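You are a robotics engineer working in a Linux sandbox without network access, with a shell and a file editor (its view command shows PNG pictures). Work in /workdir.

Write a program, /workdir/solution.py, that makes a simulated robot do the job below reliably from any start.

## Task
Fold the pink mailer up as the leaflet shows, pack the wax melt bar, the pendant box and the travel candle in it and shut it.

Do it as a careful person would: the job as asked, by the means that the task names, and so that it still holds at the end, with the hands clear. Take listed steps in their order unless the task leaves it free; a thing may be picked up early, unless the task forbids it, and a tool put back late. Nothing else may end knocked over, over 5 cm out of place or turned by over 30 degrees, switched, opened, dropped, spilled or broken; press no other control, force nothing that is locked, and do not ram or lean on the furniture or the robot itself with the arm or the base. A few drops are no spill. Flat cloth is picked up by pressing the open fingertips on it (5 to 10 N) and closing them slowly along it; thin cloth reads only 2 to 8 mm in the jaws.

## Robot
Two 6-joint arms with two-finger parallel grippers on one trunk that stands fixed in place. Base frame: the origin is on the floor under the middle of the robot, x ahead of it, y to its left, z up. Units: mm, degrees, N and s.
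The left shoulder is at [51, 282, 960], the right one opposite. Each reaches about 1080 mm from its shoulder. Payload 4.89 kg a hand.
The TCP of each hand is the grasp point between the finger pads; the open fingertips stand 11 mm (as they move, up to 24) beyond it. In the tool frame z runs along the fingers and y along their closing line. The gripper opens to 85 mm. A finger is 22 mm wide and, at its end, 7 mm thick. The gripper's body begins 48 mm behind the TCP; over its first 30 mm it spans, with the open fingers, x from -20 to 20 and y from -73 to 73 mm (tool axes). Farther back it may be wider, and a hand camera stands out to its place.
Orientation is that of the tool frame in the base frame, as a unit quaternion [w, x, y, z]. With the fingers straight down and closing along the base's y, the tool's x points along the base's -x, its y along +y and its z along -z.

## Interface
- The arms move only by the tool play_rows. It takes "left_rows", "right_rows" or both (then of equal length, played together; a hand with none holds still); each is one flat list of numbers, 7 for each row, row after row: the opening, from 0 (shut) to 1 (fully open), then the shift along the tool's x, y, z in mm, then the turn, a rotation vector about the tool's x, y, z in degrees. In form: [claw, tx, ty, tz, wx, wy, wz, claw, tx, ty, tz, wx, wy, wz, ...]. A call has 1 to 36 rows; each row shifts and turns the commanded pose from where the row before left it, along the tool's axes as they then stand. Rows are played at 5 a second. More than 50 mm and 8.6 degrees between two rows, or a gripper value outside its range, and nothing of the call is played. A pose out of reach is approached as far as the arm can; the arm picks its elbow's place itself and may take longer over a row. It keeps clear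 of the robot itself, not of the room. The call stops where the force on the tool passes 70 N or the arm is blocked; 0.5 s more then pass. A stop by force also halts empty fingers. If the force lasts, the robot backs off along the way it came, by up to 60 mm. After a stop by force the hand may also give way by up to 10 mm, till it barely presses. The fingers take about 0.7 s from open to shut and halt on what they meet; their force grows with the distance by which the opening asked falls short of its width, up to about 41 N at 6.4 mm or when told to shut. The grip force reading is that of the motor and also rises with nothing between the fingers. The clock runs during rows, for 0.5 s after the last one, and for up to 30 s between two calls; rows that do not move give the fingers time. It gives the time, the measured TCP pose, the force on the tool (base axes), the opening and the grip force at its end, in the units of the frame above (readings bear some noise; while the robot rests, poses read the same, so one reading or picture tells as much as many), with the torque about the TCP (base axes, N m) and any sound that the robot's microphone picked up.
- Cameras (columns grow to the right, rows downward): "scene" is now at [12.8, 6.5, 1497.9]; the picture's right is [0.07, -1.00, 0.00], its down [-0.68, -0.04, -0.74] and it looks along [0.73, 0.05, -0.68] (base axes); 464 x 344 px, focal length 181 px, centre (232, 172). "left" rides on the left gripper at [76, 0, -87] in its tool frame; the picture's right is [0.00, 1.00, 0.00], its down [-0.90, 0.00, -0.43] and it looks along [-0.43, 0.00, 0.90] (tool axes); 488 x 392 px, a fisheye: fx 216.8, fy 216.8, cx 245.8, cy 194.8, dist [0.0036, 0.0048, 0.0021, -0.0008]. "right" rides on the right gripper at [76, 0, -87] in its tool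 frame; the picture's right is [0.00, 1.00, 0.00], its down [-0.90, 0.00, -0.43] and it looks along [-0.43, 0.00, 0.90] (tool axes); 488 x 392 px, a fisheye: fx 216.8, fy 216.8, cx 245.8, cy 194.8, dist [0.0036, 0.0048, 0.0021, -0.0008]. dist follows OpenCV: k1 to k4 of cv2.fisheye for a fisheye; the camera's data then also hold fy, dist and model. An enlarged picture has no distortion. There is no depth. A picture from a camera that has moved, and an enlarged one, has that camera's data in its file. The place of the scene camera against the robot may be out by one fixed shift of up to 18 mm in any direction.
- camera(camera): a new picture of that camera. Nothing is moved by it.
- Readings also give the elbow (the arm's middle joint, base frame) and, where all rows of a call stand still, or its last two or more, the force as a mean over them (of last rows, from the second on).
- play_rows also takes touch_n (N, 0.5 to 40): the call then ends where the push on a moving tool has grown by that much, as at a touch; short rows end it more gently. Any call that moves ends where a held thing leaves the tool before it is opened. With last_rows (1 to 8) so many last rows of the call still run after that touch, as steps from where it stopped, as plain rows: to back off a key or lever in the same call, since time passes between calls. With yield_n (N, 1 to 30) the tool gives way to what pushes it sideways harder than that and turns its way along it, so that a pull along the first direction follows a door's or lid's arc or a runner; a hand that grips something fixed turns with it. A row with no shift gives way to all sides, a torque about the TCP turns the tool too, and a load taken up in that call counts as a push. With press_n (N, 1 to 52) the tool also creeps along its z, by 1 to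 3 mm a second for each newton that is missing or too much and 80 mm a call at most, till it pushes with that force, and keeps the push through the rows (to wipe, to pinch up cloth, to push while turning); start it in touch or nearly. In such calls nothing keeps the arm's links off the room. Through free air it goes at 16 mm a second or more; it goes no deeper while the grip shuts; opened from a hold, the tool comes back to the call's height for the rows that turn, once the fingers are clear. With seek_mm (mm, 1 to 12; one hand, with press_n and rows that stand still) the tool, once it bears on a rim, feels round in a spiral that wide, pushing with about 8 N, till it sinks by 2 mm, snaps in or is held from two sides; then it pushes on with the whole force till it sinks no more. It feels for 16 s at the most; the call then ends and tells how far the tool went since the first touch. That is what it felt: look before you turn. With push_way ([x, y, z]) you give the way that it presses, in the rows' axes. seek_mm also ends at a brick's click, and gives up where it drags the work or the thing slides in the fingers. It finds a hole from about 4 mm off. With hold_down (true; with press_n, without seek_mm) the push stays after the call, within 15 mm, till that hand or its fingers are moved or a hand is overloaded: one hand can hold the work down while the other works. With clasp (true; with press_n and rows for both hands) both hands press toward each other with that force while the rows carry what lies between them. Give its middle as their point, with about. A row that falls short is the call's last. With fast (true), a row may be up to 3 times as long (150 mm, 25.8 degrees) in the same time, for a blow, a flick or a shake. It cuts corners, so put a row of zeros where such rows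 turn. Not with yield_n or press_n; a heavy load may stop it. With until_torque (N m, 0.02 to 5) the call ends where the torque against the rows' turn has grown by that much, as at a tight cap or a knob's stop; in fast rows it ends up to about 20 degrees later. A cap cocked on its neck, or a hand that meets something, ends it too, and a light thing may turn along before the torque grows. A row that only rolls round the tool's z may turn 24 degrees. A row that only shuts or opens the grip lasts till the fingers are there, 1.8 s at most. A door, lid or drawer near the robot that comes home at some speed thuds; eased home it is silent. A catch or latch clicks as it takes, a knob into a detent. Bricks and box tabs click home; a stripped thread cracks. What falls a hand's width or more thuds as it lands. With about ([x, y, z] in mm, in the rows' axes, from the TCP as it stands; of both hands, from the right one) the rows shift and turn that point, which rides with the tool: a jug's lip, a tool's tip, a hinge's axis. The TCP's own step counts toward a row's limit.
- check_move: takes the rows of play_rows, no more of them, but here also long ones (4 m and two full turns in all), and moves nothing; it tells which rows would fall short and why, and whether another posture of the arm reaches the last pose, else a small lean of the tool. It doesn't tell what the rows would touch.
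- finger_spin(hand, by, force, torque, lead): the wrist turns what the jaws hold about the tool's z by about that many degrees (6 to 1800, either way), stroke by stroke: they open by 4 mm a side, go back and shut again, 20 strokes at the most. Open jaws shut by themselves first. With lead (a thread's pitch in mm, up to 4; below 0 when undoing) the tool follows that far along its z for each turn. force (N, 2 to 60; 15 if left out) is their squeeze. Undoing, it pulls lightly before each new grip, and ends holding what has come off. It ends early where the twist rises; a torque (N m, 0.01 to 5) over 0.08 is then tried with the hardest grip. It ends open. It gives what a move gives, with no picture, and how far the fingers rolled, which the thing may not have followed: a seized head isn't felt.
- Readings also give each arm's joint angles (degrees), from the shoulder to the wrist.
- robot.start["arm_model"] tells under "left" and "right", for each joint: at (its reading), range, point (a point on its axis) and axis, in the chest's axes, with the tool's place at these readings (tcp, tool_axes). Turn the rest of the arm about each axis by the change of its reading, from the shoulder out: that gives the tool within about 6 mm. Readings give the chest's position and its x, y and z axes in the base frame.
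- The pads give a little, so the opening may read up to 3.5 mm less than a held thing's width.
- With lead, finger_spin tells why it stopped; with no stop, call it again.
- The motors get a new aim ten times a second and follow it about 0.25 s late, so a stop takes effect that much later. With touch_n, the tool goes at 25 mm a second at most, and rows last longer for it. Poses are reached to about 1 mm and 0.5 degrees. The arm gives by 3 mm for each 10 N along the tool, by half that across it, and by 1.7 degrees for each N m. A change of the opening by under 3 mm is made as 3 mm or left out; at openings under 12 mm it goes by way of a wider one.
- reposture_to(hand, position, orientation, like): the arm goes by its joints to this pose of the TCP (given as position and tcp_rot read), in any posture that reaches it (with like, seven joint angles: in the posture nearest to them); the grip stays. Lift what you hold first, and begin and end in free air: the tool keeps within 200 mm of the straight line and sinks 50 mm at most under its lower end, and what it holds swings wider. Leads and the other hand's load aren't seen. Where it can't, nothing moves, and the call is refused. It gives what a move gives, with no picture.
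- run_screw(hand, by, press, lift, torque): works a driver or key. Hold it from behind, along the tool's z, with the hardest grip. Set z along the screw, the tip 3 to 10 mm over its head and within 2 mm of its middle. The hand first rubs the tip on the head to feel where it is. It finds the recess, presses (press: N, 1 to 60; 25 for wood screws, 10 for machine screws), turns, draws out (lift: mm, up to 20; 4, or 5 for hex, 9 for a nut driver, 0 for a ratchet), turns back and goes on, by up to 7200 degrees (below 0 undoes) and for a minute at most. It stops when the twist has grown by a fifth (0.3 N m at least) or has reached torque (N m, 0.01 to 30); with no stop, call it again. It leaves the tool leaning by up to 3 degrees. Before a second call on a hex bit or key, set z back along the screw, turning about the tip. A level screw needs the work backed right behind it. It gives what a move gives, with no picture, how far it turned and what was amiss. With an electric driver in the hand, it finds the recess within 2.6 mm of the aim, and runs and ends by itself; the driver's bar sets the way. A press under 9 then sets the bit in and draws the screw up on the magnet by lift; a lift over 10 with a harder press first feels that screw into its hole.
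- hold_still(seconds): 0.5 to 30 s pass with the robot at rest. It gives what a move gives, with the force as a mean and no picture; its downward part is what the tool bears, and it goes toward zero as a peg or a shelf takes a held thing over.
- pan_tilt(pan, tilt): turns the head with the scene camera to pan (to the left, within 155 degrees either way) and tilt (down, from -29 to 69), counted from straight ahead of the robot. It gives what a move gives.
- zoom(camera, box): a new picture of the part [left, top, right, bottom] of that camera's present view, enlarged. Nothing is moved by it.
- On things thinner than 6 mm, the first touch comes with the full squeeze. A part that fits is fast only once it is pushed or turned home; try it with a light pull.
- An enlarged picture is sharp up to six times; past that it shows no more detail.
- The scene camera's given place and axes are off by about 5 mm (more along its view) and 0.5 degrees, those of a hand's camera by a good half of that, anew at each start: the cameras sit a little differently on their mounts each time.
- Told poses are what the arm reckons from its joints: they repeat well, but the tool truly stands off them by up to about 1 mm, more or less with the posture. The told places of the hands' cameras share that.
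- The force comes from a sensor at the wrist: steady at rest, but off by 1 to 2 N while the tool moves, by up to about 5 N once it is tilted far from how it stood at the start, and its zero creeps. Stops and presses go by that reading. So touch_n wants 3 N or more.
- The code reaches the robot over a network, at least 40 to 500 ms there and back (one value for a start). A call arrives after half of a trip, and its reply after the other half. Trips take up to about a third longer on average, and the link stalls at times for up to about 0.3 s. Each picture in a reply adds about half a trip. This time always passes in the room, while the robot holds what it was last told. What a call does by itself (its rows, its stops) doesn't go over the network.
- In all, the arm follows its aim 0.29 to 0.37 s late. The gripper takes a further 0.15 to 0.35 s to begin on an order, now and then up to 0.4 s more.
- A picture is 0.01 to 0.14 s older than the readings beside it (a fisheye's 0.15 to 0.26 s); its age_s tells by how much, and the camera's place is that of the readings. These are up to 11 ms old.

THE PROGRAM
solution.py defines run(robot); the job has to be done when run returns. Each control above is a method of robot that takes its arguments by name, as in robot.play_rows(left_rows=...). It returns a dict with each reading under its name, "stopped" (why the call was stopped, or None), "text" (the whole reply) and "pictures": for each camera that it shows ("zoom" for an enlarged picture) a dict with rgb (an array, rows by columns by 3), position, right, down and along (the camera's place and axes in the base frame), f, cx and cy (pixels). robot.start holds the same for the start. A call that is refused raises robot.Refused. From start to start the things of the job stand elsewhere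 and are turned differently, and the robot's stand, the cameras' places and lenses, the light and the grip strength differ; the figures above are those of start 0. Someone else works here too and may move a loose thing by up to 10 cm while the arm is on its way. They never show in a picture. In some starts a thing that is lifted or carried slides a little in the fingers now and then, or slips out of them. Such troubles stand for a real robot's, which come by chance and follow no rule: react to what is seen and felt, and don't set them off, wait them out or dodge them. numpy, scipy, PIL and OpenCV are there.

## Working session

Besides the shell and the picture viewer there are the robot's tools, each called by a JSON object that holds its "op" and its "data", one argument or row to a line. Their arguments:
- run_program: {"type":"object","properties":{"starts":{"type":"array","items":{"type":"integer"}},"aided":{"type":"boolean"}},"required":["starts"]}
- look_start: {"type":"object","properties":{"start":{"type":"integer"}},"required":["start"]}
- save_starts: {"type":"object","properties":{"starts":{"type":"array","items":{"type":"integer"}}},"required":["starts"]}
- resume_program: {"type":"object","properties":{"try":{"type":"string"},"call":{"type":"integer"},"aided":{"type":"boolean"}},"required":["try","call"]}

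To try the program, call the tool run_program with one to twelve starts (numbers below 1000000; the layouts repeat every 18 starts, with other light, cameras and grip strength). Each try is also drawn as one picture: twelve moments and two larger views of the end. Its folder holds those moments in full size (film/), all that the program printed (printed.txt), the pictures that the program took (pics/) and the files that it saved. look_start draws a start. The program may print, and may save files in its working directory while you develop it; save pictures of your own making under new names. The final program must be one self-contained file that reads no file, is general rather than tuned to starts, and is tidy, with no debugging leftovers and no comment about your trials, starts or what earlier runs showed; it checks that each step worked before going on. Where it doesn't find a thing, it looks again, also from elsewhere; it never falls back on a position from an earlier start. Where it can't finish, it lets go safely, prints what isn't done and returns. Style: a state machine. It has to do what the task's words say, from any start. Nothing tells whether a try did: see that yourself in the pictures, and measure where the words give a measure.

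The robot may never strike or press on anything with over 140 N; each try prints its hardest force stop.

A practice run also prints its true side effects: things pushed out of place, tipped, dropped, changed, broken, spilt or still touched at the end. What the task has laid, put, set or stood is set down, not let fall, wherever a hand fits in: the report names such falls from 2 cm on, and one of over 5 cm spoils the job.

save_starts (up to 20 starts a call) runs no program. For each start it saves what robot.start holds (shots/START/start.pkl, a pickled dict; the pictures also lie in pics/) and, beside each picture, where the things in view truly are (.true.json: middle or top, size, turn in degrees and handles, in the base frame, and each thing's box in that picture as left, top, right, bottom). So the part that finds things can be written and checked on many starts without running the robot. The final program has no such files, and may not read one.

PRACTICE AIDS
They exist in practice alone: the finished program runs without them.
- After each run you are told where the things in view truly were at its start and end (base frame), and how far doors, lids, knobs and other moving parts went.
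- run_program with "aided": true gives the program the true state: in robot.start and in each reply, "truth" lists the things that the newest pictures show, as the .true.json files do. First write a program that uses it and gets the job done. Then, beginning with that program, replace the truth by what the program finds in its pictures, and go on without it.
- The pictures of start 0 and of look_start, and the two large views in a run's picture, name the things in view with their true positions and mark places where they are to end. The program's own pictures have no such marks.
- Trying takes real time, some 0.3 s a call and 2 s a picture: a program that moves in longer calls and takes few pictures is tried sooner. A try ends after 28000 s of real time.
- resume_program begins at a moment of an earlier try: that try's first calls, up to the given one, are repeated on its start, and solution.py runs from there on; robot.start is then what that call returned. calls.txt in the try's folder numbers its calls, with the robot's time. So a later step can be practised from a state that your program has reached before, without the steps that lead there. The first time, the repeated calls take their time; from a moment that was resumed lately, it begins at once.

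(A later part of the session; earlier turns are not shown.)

```bash
cd /workdir; ls; cat dev/lib.py
```

```text
dev
pics
runs
shots
solution.py
start0
view
import numpy as np, cv2, time
from scipy.spatial.transform import Rotation as Rot
def q2R(q): return Rot.from_quat([q[1],q[2],q[3],q[0]]).as_matrix()
def R2q(R):
    q=Rot.from_matrix(R).as_quat(); return [float(q[3]),float(q[0]),float(q[1]),float(q[2])]
def rot(ax,deg):
    ax=np.array(ax,float); return Rot.from_rotvec(ax/np.linalg.norm(ax)*np.radians(deg)).as_matrix()
def unit(v): v=np.array(v,float); return v/np.linalg.norm(v)
def frame(z,x=None,y=None):
    z=unit(z)
    if x is not None:
        x=np.array(x,float); x=unit(x-z*(x@z)); y=np.cross(z,x)
    else:
        y=np.array(y,float); y=unit(y-z*(y@z)); x=np.cross(y,z)
    return np.column_stack([x,y,z])
DOWN=frame([0,0,-1],x=[-1,0,0])
np.set_printoptions(precision=1,suppress=True,linewidth=200)
class Bot:
    def __init__(s,robot):
        s.r=robot; s.last=robot.start; s.cmd={}; s.g={}; s.n=0
        for h in('left','right'):
            s.sync(h); s.g[h]=min(1,s.last[h+'_finger_gap']/85)
            if s.g[h]<0.03: s.g[h]=0
    def pose(s,h): return np.array(s.last[h+'_position'],float),q2R(s.last[h+'_tcp_rot'])
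    def sync(s,h): s.cmd[h]=s.pose(h)
    def F(s,h): return np.array(s.last[h+'_contact_force'])
    def take(s,r):
        s.n+=1
        for l in r.get('text','').split('\n'):
            if l.strip() and not l.startswith(('left_','right_','clock','chest','head','taken','truth','stopped','left joints','right joints')) and 'of its own' not in l and 'joints allow' not in l: print('   >>',s.n,l[:160])
        s.last={**s.last,**r}; return r
    def play(s,paths,**kw):
        """paths: hand -> list of (p,R,g), one for each row"""
        n=max(len(v) for v in paths.values())
        for a in range(0,n,36):
            args={}
            for h,P in paths.items():
                P=list(P)+[P[-1]]*(n-len(P)); p0,R0=s.cmd[h]; rows=[]
                for p,R,g in P[a:a+36]:
                    rows+= [float(g)]+list(map(float,R0.T@(p-p0)))+list(map(float,np.degrees(Rot.from_matrix(R0.T@R).as_rotvec())))
                    p0,R0=p,R
                args[h+'_rows']=rows; s.cmd[h]=(p0,R0); s.g[h]=g
            r=s.take(s.r.play_rows(**args,**kw))
            for h in paths:
                p,R=s.pose(h); f=R.T@s.F(h)
                if np.linalg.norm(f)>2.5: p=p-R@(f*[.15,.15,.3])
                d=p-s.cmd[h][0]; da=np.degrees(Rot.from_matrix(R.T@s.cmd[h][1]).magnitude())
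                if (np.linalg.norm(d)>4 or da>3) and not r['stopped'] and 'press_n' not in kw and 'yield_n' not in kw: print('  SHORT',h,d,round(da,1),r['text'][:250].replace('\n',' '))
                if r['stopped'] or 'press_n' in kw or 'yield_n' in kw or np.linalg.norm(d)>1.3 or da>1.2: s.cmd[h]=(p,R)
                else: s.cmd[h]=(s.cmd[h][0]+.35*d,s.cmd[h][1]@Rot.from_rotvec(.35*Rot.from_matrix(s.cmd[h][1].T@R).as_rotvec()).as_matrix())
            if r['stopped']:
                if 'as was asked' not in r['stopped']: print('  stopped:',r['stopped'][:200])
                break
        return r
    def seg(s,a,b,v=40,w=8):
        (p0,R0,g0),(p1,R1,g1)=a,b
        rv=Rot.from_matrix(R0.T@R1).as_rotvec()
        n=max(1,int(np.ceil(max(np.linalg.norm(p1-p0)/v,np.degrees(np.linalg.norm(rv))/w)-1e-6)))
        return [(p0+(p1-p0)*k/n,R0@Rot.from_rotvec(rv*k/n).as_matrix(),g1) for k in range(1,n+1)]
    def path(s,h,wps,v=40,w=8):
        cur=(*s.cmd[h],s.g[h]); out=[]
        for wp in wps:
            wp=list(wp)+[None]*(3-len(wp))
            nx=(np.array(wp[0],float) if wp[0] is not None else cur[0],wp[1] if wp[1] is not None else cur[1],wp[2] if wp[2] is not None else cur[2])
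            out+=s.seg(cur,nx,v,w); cur=nx
        return out
    def go(s,h,*wps,v=40,w=8,**kw):
        r=s.play({h:s.path(h,wps,v,w)},**kw)
        if r['stopped'] and 'left the tool' in r['stopped']: r=s.play({h:s.path(h,wps,v,w)},**kw)
        return r
    def both(s,l,r,v=40,w=8,**kw): return s.play({'left':s.path('left',l,v,w),'right':s.path('right',r,v,w)},**kw)
    def pic(s,cam,name=None):
        r=s.take(s.r.camera(camera=cam)); p=r['pictures'][cam]
        if name: cv2.imwrite(name+'.png',p['rgb'][:,:,::-1])
        return p
    def zoom(s,cam,box,name=None):
        r=s.take(s.r.zoom(camera=cam,box=[float(x) for x in box])); p=r['pictures']['zoom']
        if name: cv2.imwrite(name+'.png',p['rgb'][:,:,::-1])
        return p
    def truth(s): return {t['name'].replace('pink mailer ',''):t for t in s.last.get('truth',[])}
    def st(s,h):
        p,R=s.pose(h); return f"{h[0]} tip{BB[0].inv(p+R[:,2]*tipd(s.g[h])) if BB else p} F{s.F(h)}"
def project(cam,P):
    d=np.asarray(P,float)-np.asarray(cam['position']); x=d@np.asarray(cam['right']); y=d@np.asarray(cam['down']); z=d@np.asarray(cam['along'])
    if cam.get('model')=='fisheye':
        r=np.hypot(x,y)+1e-9; t=np.arctan2(r,z); k=cam['dist']; td=t*(1+k[0]*t**2+k[1]*t**4+k[2]*t**6+k[3]*t**8)
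        return np.stack([cam['cx']+cam['f']*td*x/r,cam['cy']+cam['fy']*td*y/r],-1)
    return np.stack([cam['cx']+cam['f']*x/z,cam['cy']+cam['f']*y/z],-1)
class Box:
    def __init__(s,x,y,yaw): s.o=np.array([x,y,740.]); s.yaw=yaw; s.R=rot([0,0,1],yaw)
    def __call__(s,u,v,z): return s.o+s.R@np.array([u,v,z],float)
    def inv(s,p): return s.R.T@(np.array(p)-s.o)
def boxtruth(b):
    t=b.truth()['pink mailer']; return Box(t['centre'][0],t['centre'][1],t['yaw']+90)
SH={'left front ear':'LFE','right front ear':'RFE','left back ear':'LBE','right back ear':'RBE','front wall':'F','back wall':'B','left outer wall':'LO','right outer wall':'RO','left wall top':'LT','right wall top':'RT','left inner wall':'LI','right inner wall':'RI','lid':'lid','left lid wing':'LW','right lid wing':'RW','tuck flap':'T'}
def angles(b):
    T=b.truth(); m=T.get('pink mailer',{})
    return ' '.join(f"{v}={T[k]['now']:.0f}" for k,v in SH.items() if k in T)+f" @{m.get('centre')} {m.get('yaw')} t{m.get('tilt')}"
import pickle
SCENE=pickle.load(open('/workdir/shots/0/start.pkl','rb'))['pictures']['scene']
def snap(b,name,P=None,half=30):
    cam=SCENE
    c=project(cam,P); b.zoom('scene',[c[0]-half,c[1]-half*.74,c[0]+half,c[1]+half*.74],name)
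    print(name,angles(b))
def tipd(g): return float(np.sqrt(57.2**2-(g*42.5-5)**2)-32.5)
def ori(B,lean=0,to=180,roll=0):
    """tool down, camera toward -u; turned by roll about the vertical, then its body leant toward azimuth `to` (0=+u, 90=+v)"""
    a=np.radians(to); return B.R@rot([-np.sin(a),np.cos(a),0],lean)@rot([0,0,1],roll)@DOWN
def at(B,u,v,z,R,g=0,off=(0,0,0)):
    """pose with the point `off` from the finger tips' middle (tool axes) at (u,v,z)"""
    return (B(u,v,z)-R@(np.array(off,float)+[0,0,tipd(g)]),R,g)
def hold(b,h,n=15,rows=4):
    R=b.cmd[h][1]
    return b.play({h:[(*b.cmd[h],b.g[h])]*rows},press_n=n,hold_down=True,push_way=[float(x) for x in R.T@[0,0,-1]])

BB=[]
def setB(B): BB[:]=[B]; return B
def table(b,h,up=0.8):
    """from about 4 mm above: feel the table, then hover"""
    p,R=b.cmd[h]; b.go(h,(p-[0,0,9],),v=1,touch_n=3); p=b.cmd[h][0]; return p[2]+up
```

```bash
cd /workdir; cat dev/steps.py; cat solution.py
```

```text
from geo import *
def drag(b,G,h='left'):
    for k in range(4):
        B=setB(boxtruth(b)); d=np.linalg.norm(B.o-G.o)
        if d<3.5 and abs(B.yaw-G.yaw)<1.1: break
        b.go(h,at(B,15,0,25,ori(B),1),at(B,15,0,4,ori(B),1))
        b.play({h:[(*b.cmd[h],1)]*3},press_n=10)
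        p=at(G,15,0,0,ori(G),1)[0]; p[2]=b.cmd[h][0][2]
        b.go(h,(p,ori(G),1),v=8,w=2,press_n=10)
        b.go(h,at(G,15,0,25,ori(G),1))
    print('dragged',B.o,B.yaw); return B
def up(pose,dz): return (pose[0]+[0,0,dz],pose[1],pose[2])
def mv(B,pose,u=0,v=0,z=0): return (pose[0]+B.R@[u,v,z],pose[1],pose[2])
def mf(b,h): return np.array(b.last.get(h+'_mean force',b.F(h)))
def backpose(B,a):
    r=np.interp(a,[80,84,104],[188,188,58]); k=np.interp(a,[62,84],[0,1]); j=np.interp(a,[104,134],[0,1]); R=ori(B,68-38*j,95-35*k-45*j,5-35*k+20*j)
    A={'B':a,'lid':np.interp(r,[67,188],[0,10])}; pan='T' if r>172 else 'lid' if r>67 else 'B'
    return touch(B,*onface(A,pan,54+r,58-48*j),R)
def seesaw(b,B):
    HR=ori(B,56,180); S=lambda u,z: touch(B,(u,0,z),(0,0,1),HR,.6)
    u0=backpose(B,11)
    b.go('left',at(B,15,0,150,ori(B),1),mv(B,u0,0,90,90),mv(B,u0,0,70,0))
    b.go('right',at(B,-170,-150,200,ori(B,30,180),.6),S(-140,60),S(-108,6))
    b.go('right',S(-108,-12),v=1.5); print('seesaw',angles(b))
    b.go('left',u0,v=15)
    b.go('right',S(-108,6),v=2); b.go('right',S(-100,25),S(-27,30),v=10); print('rest',angles(b))
    b.go('right',S(-27,3),v=3); hold(b,'right',25); print(b.st('right'),angles(b))
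def ang(b,*K):
    T=b.truth(); N={v:k for k,v in SH.items()}; return ' '.join(f"{k}={T[N[k]]['now']:.0f}" for k in K if N[k] in T)
DZ=[0]
HAND={1:'left',-1:'right'}
def so(B,s,lean,to,roll):
    """ori for the left hand (s=1), mirrored for the right (s=-1)"""
    return ori(B,lean,to*s,roll*s)
def wallgrip(B,s,a=90,g=0,v=48,r=36,back=0):
    """pinch on the front wall folded by a"""
    T=rot(B.R[:,1],a-90); c=B(-54,0,1.5); R=T@so(B,s,25,90,-90); tip=c+T@B.R@[0,s*v,r]+[0,0,DZ[0]]
    return (tip-R[:,2]*(tipd(0)+back),R,g)
def earpose(B,s,back,f,z=26,r=36):
    if back and f<0: return mv(B,earpose(B,s,back,0),-f*.78,s*f*.3,0)
    if back: z=np.interp(f,[70,130],[z,13])
    A={'F':90,'B':91}; k=('L' if s>0 else 'R')+('BE' if back else 'FE'); A[k]=f
    if back: R=so(B,s,np.interp(f,[10,50,100,150],[57,50,24,18]),np.interp(f,[0,45,100,150],[72,95,125,165]),np.interp(f,[0,30],[-18,0]))
    else: R=so(B,s,np.interp(f,[0,90,160],[14,10,8]),np.interp(f,[0,90,160],[140,90,70]),0)
    return touch(B,*onface(A,k,(54+z-1.5)*(1 if back else -1),s*(89.5+r)),R)
def sidepose(B,s,t,g=0):
    """t: sum of the three creases' angles"""
    S='L' if s>0 else 'R'; o=min(90,t*.87); e=t-o
    A={S+'O':o,S+'T':min(e/2,90),S+'I':e/2}
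    R=rot(B.R[:,0],-s*np.interp(t,[15,70,150,200,235],[64,48,15,15,0]))@ori(B,np.interp(t,[70,200],[16,10]),180)
    return touch(B,*onface(A,S+'I',np.interp(t,[15,70],[-36,-4]),s*np.interp(t,[150,180,225],[214,207,219])),R,g,'+-' if g==0 else '-' if s>0 else '+'),A

def lookat(b,B,u,v,z,name=None,half=22):
    c=project(SCENE,B(u,v,z)); b.zoom('scene',[c[0]-half,c[1]-half*.74,c[0]+half,c[1]+half*.74],name)
def backwall(b,B):
    b.play({'left':[backpose(B,a) for a in np.linspace(11,158,72)]})
    for a in (162,166,170):
        b.play({'left':[backpose(B,a-2),backpose(B,a)]}); print(a,b.F('left'),ang(b,'B','LBE','RBE','lid','T'))
    b.take(b.r.hold_still(seconds=7)); print('held',b.F('left'),ang(b,'B','LBE','RBE','lid','T'))
    b.play({'left':[backpose(B,a) for a in np.arange(168,109,-3)]})
    b.go('left',mv(B,(*b.cmd['left'],0),40,0,0),v=5); print('back wall',angles(b))
    b.go('left',mv(B,(*b.cmd['left'],0),10,130,30),at(B,0,220,200,ori(B,15,90),0))
def frontwall(b,B):
    h='right'; b.go(h,mv(B,(*b.cmd[h],.6),0,0,15),v=5); B=setB(boxtruth(b))
    b.go(h,mv(B,(*b.cmd[h],.5),-150,-20,30),wallgrip(B,-1,0,.4,back=70)); b.go(h,wallgrip(B,-1,0,.4),v=12)
    b.go(h,wallgrip(B,-1,0,0)); print('pinched',b.last['right_finger_gap'],b.F(h),angles(b))
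    for a0,a1 in((0,45),(45,90)):
        b.play({h:[wallgrip(B,-1,a) for a in np.arange(a0,a1+1,3)]}); print(a1,b.F(h),angles(b))
    b.go(h,up(wallgrip(B,-1),3)); f0=b.F(h); b.go(h,up(wallgrip(B,-1),-5),v=.6,touch_n=4); dz=b.pose(h)[0][2]-wallgrip(B,-1)[0][2]; print('feel',f0,b.F(h),dz,angles(b))
    DZ[0]=dz+.7
    G=Box(*B(-45,0,0)[:2],B.yaw); b.go(h,wallgrip(B,-1),wallgrip(G,-1),v=5); print('pulled',G.o,b.F(h),angles(b))
    return setB(G)
def ear(b,B,s,back):
    top=163 if back else 156
    h=HAND[s]; f0=-70 if back else -20; P=lambda f:earpose(B,s,back,f); k=('L' if s>0 else 'R')+('BE' if back else 'FE')
    p0=P(f0); ax=p0[1][:,2]
    if back: b.go(h,mv(B,p0,-20,110,90) if s>0 else mv(B,p0,-20,-110,90),(p0[0]-ax*55,p0[1],0))
    else: b.go(h,mv(B,p0,0,0,90))
    b.go(h,p0,v=15); lookat(b,B,0,s*100,40)
    for a0,a1 in((f0,30),(30,90),(90,top)):
        b.play({h:[P(f) for f in np.linspace(a0,a1,int((a1-a0)/5)+1)]}); print(k,a1,b.F(h),ang(b,k,'B','F','lid'))
    b.take(b.r.hold_still(seconds=7))
    Q=lambda f:earpose(B,s,back,f,z=14 if back else 26)
    b.play({h:[Q(f) for f in np.linspace(top,80,12)]}); b.go(h,mv(B,Q(80),0,s*15,100),v=12); print(' rest',angles(b))
def snd(r):
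    return ' '.join(l for l in r['text'].split('\n') if 'sound' in l or 'heard' in l or 'click' in l)
def side(b,B,s):
    h=HAND[s]; S='L' if s>0 else 'R'; K=(S+'O',S+'T',S+'I',S+'FE',S+'BE','B','F',S+'W'); P=lambda t,g=0:sidepose(B,s,t,g)[0]
    p0=mv(B,P(0),0,0,-16)
    b.go(h,mv(B,p0,-10,s*70,120),mv(B,p0,-10,s*50,0)); b.go(h,p0,v=12); lookat(b,B,0,s*110,50,half=26)
    for a0,a1 in((0,40),(40,80),(80,110),(110,140)):
        b.play({h:[P(t) for t in np.arange(a0,a1+1,4)]}); print(a1,b.F(h),ang(b,*K))
    b.play({h:[P(140,g) for g in np.linspace(0,.6,13)]}); print('open',b.F(h),ang(b,*K))
    for a0,a1 in((140,180),(180,205),(205,225)):
        b.play({h:[P(t,.6) for t in np.arange(a0,a1+1,2.5)]}); print(a1,b.F(h),ang(b,*K))
    R=ori(B,10,180); Q=lambda w,g=None:at(B,-4,s*min(89.9,96-w/2),np.interp(w,[24,51],[15,30]),R,w/85 if g is None else g)
    b.play({h:[Q(w) for w in (47,43,39,35,31,28,28)]}); print(28,b.F(h),fine(b,*K))
    b.play({h:[Q(w) for w in (22,16,0,0,0,0,0)]}); print(0,b.last[h+'_finger_gap'],b.F(h),fine(b,*K))
    if b.last[h+'_grip_force']<30: b.play({h:[Q(0)]}); print(0,b.last[h+'_finger_gap'],b.F(h),fine(b,*K))
    b.go(h,(None,None,.3)); print('let go',fine(b,*K)); b.go(h,at(B,0,s*89.5,90,R,.3),v=15); b.go(h,at(B,0,s*89.5,90,R,0),at(B,0,s*89.5,76,R,0),v=5); print('over',fine(b,*K))
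    b.play({h:[(*b.cmd[h],0)]*6},press_n=22); print(b.st(h),fine(b,*K)); b.go(h,at(B,0,s*89.5,130,R,0),v=15); print(angles(b))

def swap(b,B,s):
    h,o=HAND[s],HAND[-s]
    b.go(h,wallgrip(B,s,g=.3,back=110)); b.go(h,wallgrip(B,s,g=.3),v=15); b.go(h,wallgrip(B,s)); print('swap',b.F(h),b.F(o),b.last[h+'_finger_gap'])
    b.go(o,wallgrip(B,-s,g=.3)); b.go(o,wallgrip(B,-s,g=.3,back=110),v=15); b.go(o,at(B,-10,-s*200,190,so(B,-s,20,90,0),0)); print(angles(b))
def fine(b,*K):
    T=b.truth(); N={v:k for k,v in SH.items()}; return ' '.join(f"{k}={T[N[k]]['now']:.1f}" for k in K if N[k] in T)

UP={'F':90,'B':88,'lid':-13,**{S+k:90 for S in 'LR' for k in('O','T','I','FE','BE')}}
def rimpose(B,s,dz=0):
    return at(B,-15,s*98,69.2+dz,so(B,s,22,90,-90),.6)
def wingpose(B,s,f,r=42,z=44):
    if f<0: return mv(B,wingpose(B,s,0),-f*.78,s*f*.1,0)
    k='LW' if s>0 else 'RW'; A={**UP,k:f}
    R=so(B,s,np.interp(f,[10,50,100,150],[45,40,28,18]),np.interp(f,[0,45,100,150],[75,95,125,165]),np.interp(f,[0,30],[-15,0]))
    return touch(B,*onface(A,k,121.5+z,s*(82+r)),R)
def tuckgrip(B,t,lid=-13,g=0,back=0,b=30,v=0):
    """pinch on the tuck flap from its end"""
    R,p=poses({**UP,'lid':lid,'T':t})['T']; Rt=B.R@R@frame([-1,0,0],x=[0,1,0]); tip=B(*(R@[226.5+b,v,1.5]+p))
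    return (tip-Rt[:,2]*(tipd(0)+back),Rt,g)
def vpose(B,phi,t,g=.6,b=40):
    """front finger on the tuck flap; the hand leans until the rear finger meets the lid"""
    A={**UP,'lid':phi,'T':t,'LW':90,'RW':90}; P,n=onface(A,'T',226.5+b,0); Q,m=onface(A,'lid',180,0)
    for lean in np.arange(0,60,.5):
        R=ori(B,lean,180,-90); pose=touch(B,P,n,R,g,'-' if (B.R.T@R)[0,1]>0 else '+'); p,Rb,_=inbox(B,pose)
        if ((tips(g,'+' if Rb[0,1]>0 else '-')@Rb.T+p-Q)@m).min()>=0 or phi<20: break
    return pose,A,lean
def rimhold(b,B,s):
    h=HAND[s]; b.go(h,mv(B,rimpose(B,s,50),0,s*15,0),rimpose(B,s,12)); b.go(h,rimpose(B,s,1.5),v=4); hold(b,h,20,5); print('rim',b.st(h),angles(b)[-32:])
def letgo(b,B,s):
    h=HAND[s]; b.go(h,rimpose(B,s,12),v=4); b.go(h,mv(B,rimpose(B,s,70),-10,s*50,0))
def wing(b,B,s,top=160):
    h=HAND[s]; k='LW' if s>0 else 'RW'; P=lambda f:wingpose(B,s,f); p0=P(-25)
    b.go(h,mv(B,p0,-50,s*90,60),mv(B,p0,0,s*60,40)); b.go(h,p0,v=15)
    for a0,a1 in((-25,45),(45,100),(100,top)):
        b.play({h:[P(f) for f in np.linspace(a0,a1,int((a1-a0)/5)+1)]}); print(k,a1,b.F(h),ang(b,k,'B','lid'),angles(b)[-32:])
    b.take(b.r.hold_still(seconds=7)); print(ang(b,k,'B','lid'))
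    b.play({h:[P(f) for f in np.linspace(top,75,12)]}); b.go(h,mv(B,P(75),-10,s*50,40),v=15); print(' rest',ang(b,k,'B','lid'))
def tuck(b,B):
    h='left'; L=lambda t:np.interp(t,[0,115],[-13,-25]); P=lambda t,**k:tuckgrip(B,t,L(t),v=20,**k)
    b.go(h,mv(B,P(0,g=.6,back=55),-40,80,0),P(0,g=.6,back=55)); b.go(h,P(0,g=.6),v=15); b.go(h,P(0)); print('tuck',b.last['left_finger_gap'],b.F(h),ang(b,'T','lid'))
    for a0,a1 in((0,60),(60,118)):
        b.play({h:[P(t) for t in np.linspace(a0,a1,13)]}); print(a1,b.F(h),ang(b,'T','lid'),angles(b)[-32:])
    b.take(b.r.hold_still(seconds=7))
    b.play({h:[P(t) for t in np.linspace(118,68,10)]}); b.go(h,P(68,g=.5)); b.go(h,P(68,g=.5,back=50),v=15); print(' rest',ang(b,'T','lid','LW','RW'))
def shut(b,B):
    h='left'; K=('lid','T','LW','RW'); T=lambda f:np.interp(f,[-13,0,15,25,35,45],[66,85,98,106,111,113]); P=lambda f:vpose(B,f,T(f),.5)[0]
    b.go(h,mv(B,P(-13),-20,0,45),mv(B,P(-13),0,0,15)); lookat(b,B,0,0,100,half=35)
    for a0,a1 in((-13,5),(5,25),(25,45),(45,55),(55,63)):
        b.play({h:[P(f) for f in np.arange(a0,a1+1,2)]}); print(a1,b.F(h),ang(b,*K),angles(b)[-32:])
    home(b,B)
def lidpose(B,f,sa,zb=76,g=.5):
    """rear finger on the lid at sa from its hinge, front finger tip at the height zb"""
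    P,n=onface({**UP,'lid':f},'lid',121.5+sa,0); lean=np.degrees(np.arcsin(np.clip((P[2]+1.5-zb)/(g*85+6.4),-.5,.6))); R=ori(B,lean,180,-90)
    return touch(B,P,n,R,g,'+' if (B.R.T@R)[0,1]>0 else '-')
def home(b,B):
    h='left'; K=('lid','T','LW','RW','B')
    P=lambda f:lidpose(B,f,np.interp(f,[63,72,84,90],[66,64,74,84]),np.interp(f,[63,70,90],[78,76,73]))
    for a0,a1 in((63,72),(72,80),(80,86),(86,90),(90,93),(93,96),(96,99)):
        b.play({h:[P(f) for f in np.arange(a0,a1+1,1.5)]}); print(a1,b.F(h),fine(b,*K))
    b.go(h,up(P(93),15),v=3); print('off',fine(b,*K)); b.go(h,up(P(93),120),v=15); print('off',fine(b,*K))
import sys; sys.path.insert(0,'/workdir/dev')
from steps import *
def run(robot):
    b=Bot(robot); b.g['left']=.5; DZ[0]=2.5; B=setB(Box(690,199.8,-1))
    home(b,B)
    b.take(robot.hold_still(seconds=20)); snap(b,'s2',B(0,0,60),40)
```

```bash
cd /workdir; cat dev/geo.py; cat dev/kin.py; cat dev/m.py; cat dev/rect.py
```

```text
"""offline model: box panels + gripper, clearance and drawing (box frame, z from table)"""
import sys; sys.path.insert(0,'/workdir/dev')
from lib import *
def mir(P): return [(u,-v) for u,v in P]
def arc(c,r,a0,a1,n=5): return [(c[0]+r*np.cos(a),c[1]+r*np.sin(a)) for a in np.radians(np.linspace(a0,a1,n))]
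EAR=[(56.5,89.5),(119,89.5),(118,115),(104,140),(56.5,140)]
WING=[(122,82),(217,82),(196,141),(166,141),(148,128),(132,106)]
PAN={'floor':(None,None,None,[(-54,-93.5),(54,-93.5),(54,93.5),(-54,93.5)]),
 'F':('floor',(-54,0),(-1,0),[(-54,-91),(-54,91),(-122,91)]+arc((-122,0),10,90,-90)+[(-122,-91)]),
 'B':('floor',(54,0),(1,0),[(54,-91),(121.5,-91),(121.5,91),(54,91)]),
 'lid':('B',(121.5,0),(1,0),[(121.5,-82.5),(226.5,-82.5),(226.5,82.5),(121.5,82.5)]),
 'T':('lid',(226.5,0),(1,0),[(226.5,-77.5)]+arc((266,-57.5),20,-90,0)+arc((266,57.5),20,0,90)+[(226.5,77.5)])}
for S,s in(('L',1),('R',-1)):
    m=lambda P:[(u,v*s) for u,v in P]
    PAN[S+'FE']=('F',(0,89.5*s),(0,s),m([(-u,v) for u,v in EAR]))
    PAN[S+'BE']=('B',(0,89.5*s),(0,s),m(EAR))
    PAN[S+'W']=('lid',(0,82*s),(0,s),m(WING))
    PAN[S+'O']=('floor',(0,93.5*s),(0,s),m([(-55.5,93.5),(55.5,93.5),(55.5,161),(-55.5,161)]))
    PAN[S+'T']=(S+'O',(0,161*s),(0,s),m([(-52,161),(52,161),(52,168.3),(-52,168.3)]))
    PAN[S+'I']=(S+'T',(0,168.3*s),(0,s),m([(-52,168.3),(52,168.3),(48.5,234),(-48.5,234)]))
def poses(A):
    T={'floor':(np.eye(3),np.zeros(3))}
    for k,(par,h,d,_) in PAN.items():
        if par:
            R=rot(np.cross([*d,0],[0,0,1]),A.get(k,0)); c=np.array([*h,1.5]); Rp,tp=T[par]
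            T[k]=(Rp@R,Rp@(c-R@c)+tp)
    return T
def polys(A):
    T=poses(A); return {k:np.array([[u,v,1.5] for u,v in PAN[k][3]])@T[k][0].T+T[k][1] for k in PAN}
def parts(g):
    """convex parts as corner lists, tool axes from the TCP"""
    w=g*42.5; t=tipd(g); out={}
    def prism(name,yz,x0,x1): out[name]=np.array([[x,y,z] for x in(x0,x1) for y,z in yz],float)
    for n,s in(('+',1),('-',-1)):
        prism('pad'+n,[(s*w,t),(s*(w+6.4),t),(s*(w+6.4),t-38),(s*w,t-38)],-11,11)
        prism('back'+n,[(s*(w+6.4),t-7),(s*(w+13),t-9),(s*(w+13),t-42),(s*(w+6.4),t-42)],-7,7)
        prism('kn1'+n,[(s*(w+3),t-38),(s*(w+30),t-45),(s*(w*.8+39),t-60),(s*(w*.8+3),t-60)],-13,13)
        prism('kn2'+n,[(s*(w*.8+3),t-60),(s*(w*.8+39),t-60),(s*(62+11*g),24.4-92-10*g),(s*(55+11*g),24.4-112),(s*3,24.4-112)],-19,19)
    prism('palm',[(-30,-50),(30,-50),(37,-100),(-37,-100)],-22,22)
    a=np.arange(10)*np.pi/5
    out['cyl']=np.array([[37.5*np.cos(x),37.5*np.sin(x),z] for z in(-95,-200) for x in a])
    prism('block',[(-14,-83),(14,-83),(14,-126),(-14,-126)],-54,-30)
    prism('cam',[(-13,-82),(13,-82),(13,-119),(-13,-119)],30,99)
    return out
def surf(C,step=2.):
    n=len(C)//2; P=[]
    def line(a,b): return np.linspace(a,b,max(2,int(np.linalg.norm(a-b)/step)+1))
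    for i in range(n):
        j=(i+1)%n
        for a,b in zip(line(C[i],C[i+n])[::2],line(C[j],C[j+n])[::2]): P.append(line(a,b))
        P+=[line(C[i],C[i+n]),line(C[i],C[j]),line(C[i+n],C[j+n])]
    for k in(0,n):
        c=C[k:k+n].mean(0); P+=[line(c,C[k+i]) for i in range(n)]
    return np.vstack(P)
_c={}
def cloud(g):
    g=round(g,2)
    if g not in _c: _c[g]={k:surf(v) for k,v in parts(g).items()}
    return _c[g]
def inbox(B,pose): return B.inv(pose[0]),B.R.T@pose[1],pose[2]
def dist(P,poly):
    poly=np.array(poly,float); d=np.full(len(P),1e9); ins=np.zeros(len(P),bool)
    for a,b in zip(poly,np.roll(poly,-1,0)):
        t=np.clip((P[:,:2]-a)@(b-a)/((b-a)@(b-a)+1e-9),0,1); d=np.minimum(d,np.linalg.norm(P[:,:2]-a-t[:,None]*(b-a),axis=1))
        if a[1]!=b[1]: ins^=((a[1]>P[:,1])!=(b[1]>P[:,1]))&(P[:,0]<a[0]+(P[:,1]-a[1])*(b[0]-a[0])/(b[1]-a[1]))
    d[ins]=0
    return np.hypot(d,P[:,2]-1.5)-1.5
def clear(B,A,pose,lim=6,edge=-1e3,other=None):
    p,R,g=inbox(B,pose); T=poses(A); out={}
    for n,C in cloud(g).items():
        P=C@R.T+p
        for k in PAN:
            L=(P-T[k][1])@T[k][0]; L=L[abs(L[:,2]-1.5)<lim+2]
            if len(L):
                d=dist(L,PAN[k][3]).min()
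                if d<lim and d<out.get(k,(99,))[0]: out[k]=(d,n)
        m=P[:,0]>edge
        if m.any() and P[m,2].min()<min(lim,out.get('table',(99,))[0]): out['table']=(P[m,2].min(),n)
    if other is not None:
        from scipy.spatial import cKDTree
        q,S,h=inbox(B,other); d=cKDTree(np.vstack(list(cloud(h).values()))[::3]@S.T+q).query(np.vstack(list(cloud(g).values()))[::3]@R.T+p)[0].min()
        if d<60: out['hand']=(d,'')
    return ' '.join(f'{k}:{n}={d:.1f}' for k,(d,n) in out.items())
def draw(B,A,hands,az=200,el=25,sc=.9,size=(400,340),c=(0,0,80)):
    a,e=np.radians([az,el]); f=-np.array([np.cos(e)*np.cos(a),np.cos(e)*np.sin(a),np.sin(e)]); r=unit(np.cross(f,[0,0,1])); d=np.cross(f,r)
    W,H=size; im=np.full((H,W,3),235,np.uint8); Z=np.full((H,W),1e9); X,Y=np.meshgrid(np.arange(W),np.arange(H))
    def face(P,col):
        q=np.c_[(P-c)@r*sc+W/2,(P-c)@d*sc+H/2,(P-c)@f]; m=np.zeros((H,W),np.uint8); qi=np.int32(q[:,:2].round())
        cv2.fillPoly(m,[qi],1); cv2.polylines(m,[qi],True,2); k=np.linalg.lstsq(np.c_[q[:,:2],np.ones(len(q))],q[:,2],rcond=None)[0]
        z=np.clip(k[0]*X+k[1]*Y+k[2],q[:,2].min(),q[:,2].max())-(m==2); s=(m>0)&(z<Z); Z[s]=z[s]
        n=np.linalg.svd(P-P.mean(0))[2][2]; im[s]=np.array(col)*(.7+.3*abs(n@[.3,.5,.8])); im[s&(m==2)]=np.array(col)*.4
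    for k,P in polys(A).items(): face(P,(200,170,255))
    for pose,col in zip(hands,((200,140,90),(90,180,90))):
        p,R,g=inbox(B,pose)
        for C in parts(g).values():
            C=C@R.T+p; n=len(C)//2; face(C[:n],col); face(C[n:],col)
            for i in range(n): face(C[[i,(i+1)%n,(i+1)%n+n,i+n]],col)
    return im
def sheet(ims,cols=4):
    ims=ims+[ims[0]*0]*(-len(ims)%cols); cv2.imwrite('/workdir/view/a.png',np.vstack([np.hstack(ims[i:i+cols]) for i in range(0,len(ims),cols)]))
def tips(g,which='+-'):
    P=parts(g); return np.vstack([P[k+n] for k in('pad','back') for n in which])
def touch(B,P,n,R,g=0,which='+-'):
    """pose whose finger tip touches the plane through P (box frame) with outward normal n, the tip's middle over P"""
    Rb=B.R.T@R; n=np.array(n,float); c=np.array([0,{'+-':0,'+':1,'-':-1}[which]*(g*42.5+3.2),tipd(g)])
    C=tips(g,which); C=C[C[:,2]>tipd(g)-12]; d=-((C-c)@Rb.T@n).min()
    return (B(*(np.array(P)+n*d))-R@c,R,g)
def onface(A,k,u,v):
    """point of the outer face of panel k (given by its flat place) and the face's normal"""
    R,t=poses(A)[k]; return R@[u,v,0]+t,-R[:,2]
import numpy as np,pickle
from scipy.spatial.transform import Rotation as Rot
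from scipy.optimize import least_squares
S=pickle.load(open('/workdir/shots/0/start.pkl','rb')); M=S['arm_model']; IDX=[0,1,3,4,5,6]
def fk(h,q,pts=False):
    m=M[h]; R=np.eye(3); t=np.zeros(3); P=[]
    for k,i in enumerate(IDX):
        a=np.array(m['axis'][i]); a/=np.linalg.norm(a); c=np.array(m['point'][i])
        P.append(R@c+t+[0,0,960])
        Ri=Rot.from_rotvec(a*np.radians(q[k]-m['at'][i])).as_matrix()
        t=t+R@(c-Ri@c); R=R@Ri
    p=R@np.array(m['tcp'])+t+[0,0,960]; Rt=R@np.array(m['tool_axes']).T
    return (p,Rt,P) if pts else (p,Rt)
def ik(h,p,R,q0=None):
    m=M[h]; lo=[m['range'][i][0] for i in IDX]; hi=[m['range'][i][1] for i in IDX]
    if q0 is None: q0=[m['at'][i] for i in IDX]
    def f(q):
        a,B=fk(h,q); return np.r_[a-p,200*Rot.from_matrix(B@R.T).as_rotvec()]
    r=least_squares(f,np.clip(q0,np.array(lo)+.01,np.array(hi)-.01),bounds=(lo,hi),max_nfev=60); return r.x,np.linalg.norm(r.fun)
import sys,cv2,numpy as np,glob
# m.py run scale cols name...
run=sorted(glob.glob(f'/workdir/runs/{sys.argv[1]}*'))[-1] if sys.argv[1]!='-' else sorted(glob.glob('/workdir/runs/*'))[-1]
sc=float(sys.argv[2]); cols=int(sys.argv[3]); fs=[]
for n in sys.argv[4:]: fs+=sorted(glob.glob(f'{run}/{n}.png'))
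ims=[]
for f in fs:
    im=cv2.imread(f); im=cv2.resize(im,None,fx=sc,fy=sc,interpolation=cv2.INTER_CUBIC if sc>1 else cv2.INTER_AREA)
    cv2.putText(im,f.split('/')[-1][:-4],(4,16),0,0.55,(0,255,0),2); ims.append(im)
H=max(i.shape[0] for i in ims); W=max(i.shape[1] for i in ims); rows=(len(ims)+cols-1)//cols
out=np.zeros((rows*H,cols*W,3),np.uint8)
for k,i in enumerate(ims): out[k//cols*H:k//cols*H+i.shape[0],k%cols*W:k%cols*W+i.shape[1]]=i
cv2.imwrite('/workdir/view/a.png',out); print(run,len(ims),out.shape)
import sys; sys.path.insert(0,'/workdir/dev')
from lib import *; import json
def load(f):
    c=json.load(open(f+'.json')); c['rgb']=cv2.imread(f+'.png')[:,:,::-1]; return c
def rect(c,o,yaw,z=743,sc=2,u=(-150,320),v=(-270,270)):
    U,V=np.meshgrid(np.arange(u[1],u[0],-1/sc),np.arange(v[1],v[0],-1/sc),indexing='ij')
    cs,sn=np.cos(np.radians(yaw)),np.sin(np.radians(yaw))
    P=np.stack([o[0]+cs*U-sn*V,o[1]+sn*U+cs*V,U*0+z],-1); px=project(c,P).astype(np.float32)
    return cv2.remap(np.ascontiguousarray(c['rgb']),px[...,0]-.5,px[...,1]-.5,cv2.INTER_CUBIC)
```

View /workdir/start0/pics/000_scene.png

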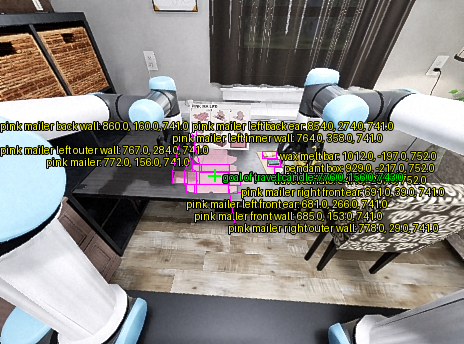

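```bash
cd /workdir; ls shots/0 shots/0/pics; cat shots/0/pics/*scene*.true.json | head -c 2500; echo; cat shots/0/pics/*left.json; ls runs | tail -20; ls runs/036*; tail -20 runs/035*/calls.txt
```

```text
shots/0:
pics
start.pkl

shots/0/pics:
000_left.json
000_left.png
000_left.true.json
000_right.json
000_right.png
000_right.true.json
000_scene.json
000_scene.png
000_scene.true.json
{"time_s": 0.0, "things": [{"name": "pink mailer", "centre": [772.0, 156.0, 741.0], "size": [186.0, 108.0, 3.0], "yaw": -88.0, "tilt": 0, "foot_top_z": [740.0, 743.0], "box": [196, 171, 229, 184]}, {"name": "wax melt bar", "centre": [1012.0, -197.0, 752.0], "size": [84.0, 43.0, 16.0], "yaw": -73.0, "tilt": 0, "foot_top_z": [744.0, 760.0], "box": [262, 151, 276, 158]}, {"name": "pink mailer inside", "top": [776.0, 156.0, 743.0], "size": [142.0, 81.0], "yaw": -88.0}, {"name": "pendant box", "centre": [929.0, -217.0, 752.0], "size": [68.0, 46.0, 16.0], "yaw": -80.0, "tilt": 0, "foot_top_z": [744.0, 760.0], "box": [267, 159, 280, 166]}, {"name": "travel candle", "centre": [847.0, -237.0, 752.0], "size": [51.0, 51.0, 17.0], "yaw": -70.0, "tilt": 0, "foot_top_z": [744.0, 761.0], "box": [274, 167, 283, 174]}, {"name": "pink mailer left front ear", "centre": [681.0, 266.0, 741.0], "handles": [[684.0, 285.0, 741.0]], "moves": "turns", "axis": [1.0, 0.04, 0.0], "pivot": [680.0, 242.0, 741.0], "now": -0.0, "shut_open": [90.0, 0.0], "box": [186, 184, 196, 193]}, {"name": "pink mailer front wall", "centre": [685.0, 153.0, 741.0], "moves": "turns", "axis": [-0.04, 1.0, 0.0], "pivot": [718.0, 154.0, 741.0], "now": 0.0, "shut_open": [90.0, 0.0], "box": [194, 184, 228, 193]}, {"name": "pink mailer left outer wall", "centre": [767.0, 284.0, 741.0], "moves": "turns", "axis": [1.0, 0.04, 0.0], "pivot": [768.0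, 250.0, 741.0], "now": -0.0, "shut_open": [90.0, 0.0], "box": [184, 171, 199, 184]}, {"name": "pink mailer left wall top", "centre": [765.0, 321.0, 741.0], "moves": "turns", "axis": [1.0, 0.04, 0.0], "pivot": [765.0, 317.0, 741.0], "now": 0.0, "shut_open": [90.0, 0.0]}, {"name": "pink mailer left inner wall", "centre": [764.0, 358.0, 741.0], "handles": [[763.0, 383.0, 741.0]], "moves": "turns", "axis": [1.0, 0.04, 0.0], "pivot": [765.0, 324.0, 741.0], "now": 0.0, "shut_open": [90.0, 0.0], "box": [172, 171, 187, 183]}, {"name": "pink mailer right front ear", "centre": [691.0, 39.0, 741.0], "handles": [[695.0, 21.0, 741.0]], "moves": "turns", "axis": [-1.0, -0.04, 0.0], "pivot": [687.0, 63.0, 741.0], "now": -0.0, "shut_open": [90.0, 0.0], "box": [228, 185, 237, 193]}, {"name": "pink mailer left back ear", "centre": [854.0, 274.0, 741.0], "handles": [[849.0, 292.0, 741.0]], "moves": "turns", "axis": [1.0, 0.04, 0.0], "pivot": [857.0, 250.0, 741.0], "now": 0.0, "shut_open": [90.0, 0.0], "box": [192, 164, 201, 171]}, {"name": "pink mailer back wall", "centre": [860.0, 160.0, 
{"position": [507.4, 252.8, 1121.8], "right": [-0.0018, 1.0, 0.001], "down": [0.9026, 0.0011, 0.4306], "along": [0.4306, 0.0016, -0.9026], "f": 216.8, "cx": 245.8, "cy": 194.8, "fy": 216.8, "dist": [0.0036, 0.0048, 0.0021, -0.0008], "model": "fisheye", "age_s": 0.22}019_start1
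019_start18
019_start2
020_start0
021_start18
022_start0
023_start0
024_start0
025_start0
026_start0
027_start0
028_start0
029_start0
030_start0
031_start0
032_start0
033_start0
034_start0
035_start0
036_start0
calls.txt
film
film.png
pics
printed.txt
s2.png
solution.py
155 461.8 s play_rows
156 463.6 s play_rows
157 465.9 s play_rows
158 466.2 s zoom
159 469.3 s play_rows
160 472.5 s play_rows
161 475.6 s play_rows
162 477.8 s play_rows
163 479.7 s play_rows
164 480.0 s zoom
165 482.7 s play_rows
166 485.4 s play_rows
167 488.0 s play_rows
168 489.8 s play_rows
169 491.3 s play_rows
170 492.9 s play_rows
171 495.0 s play_rows
172 497.6 s play_rows
173 518.3 s hold_still
174 518.6 s zoom
```

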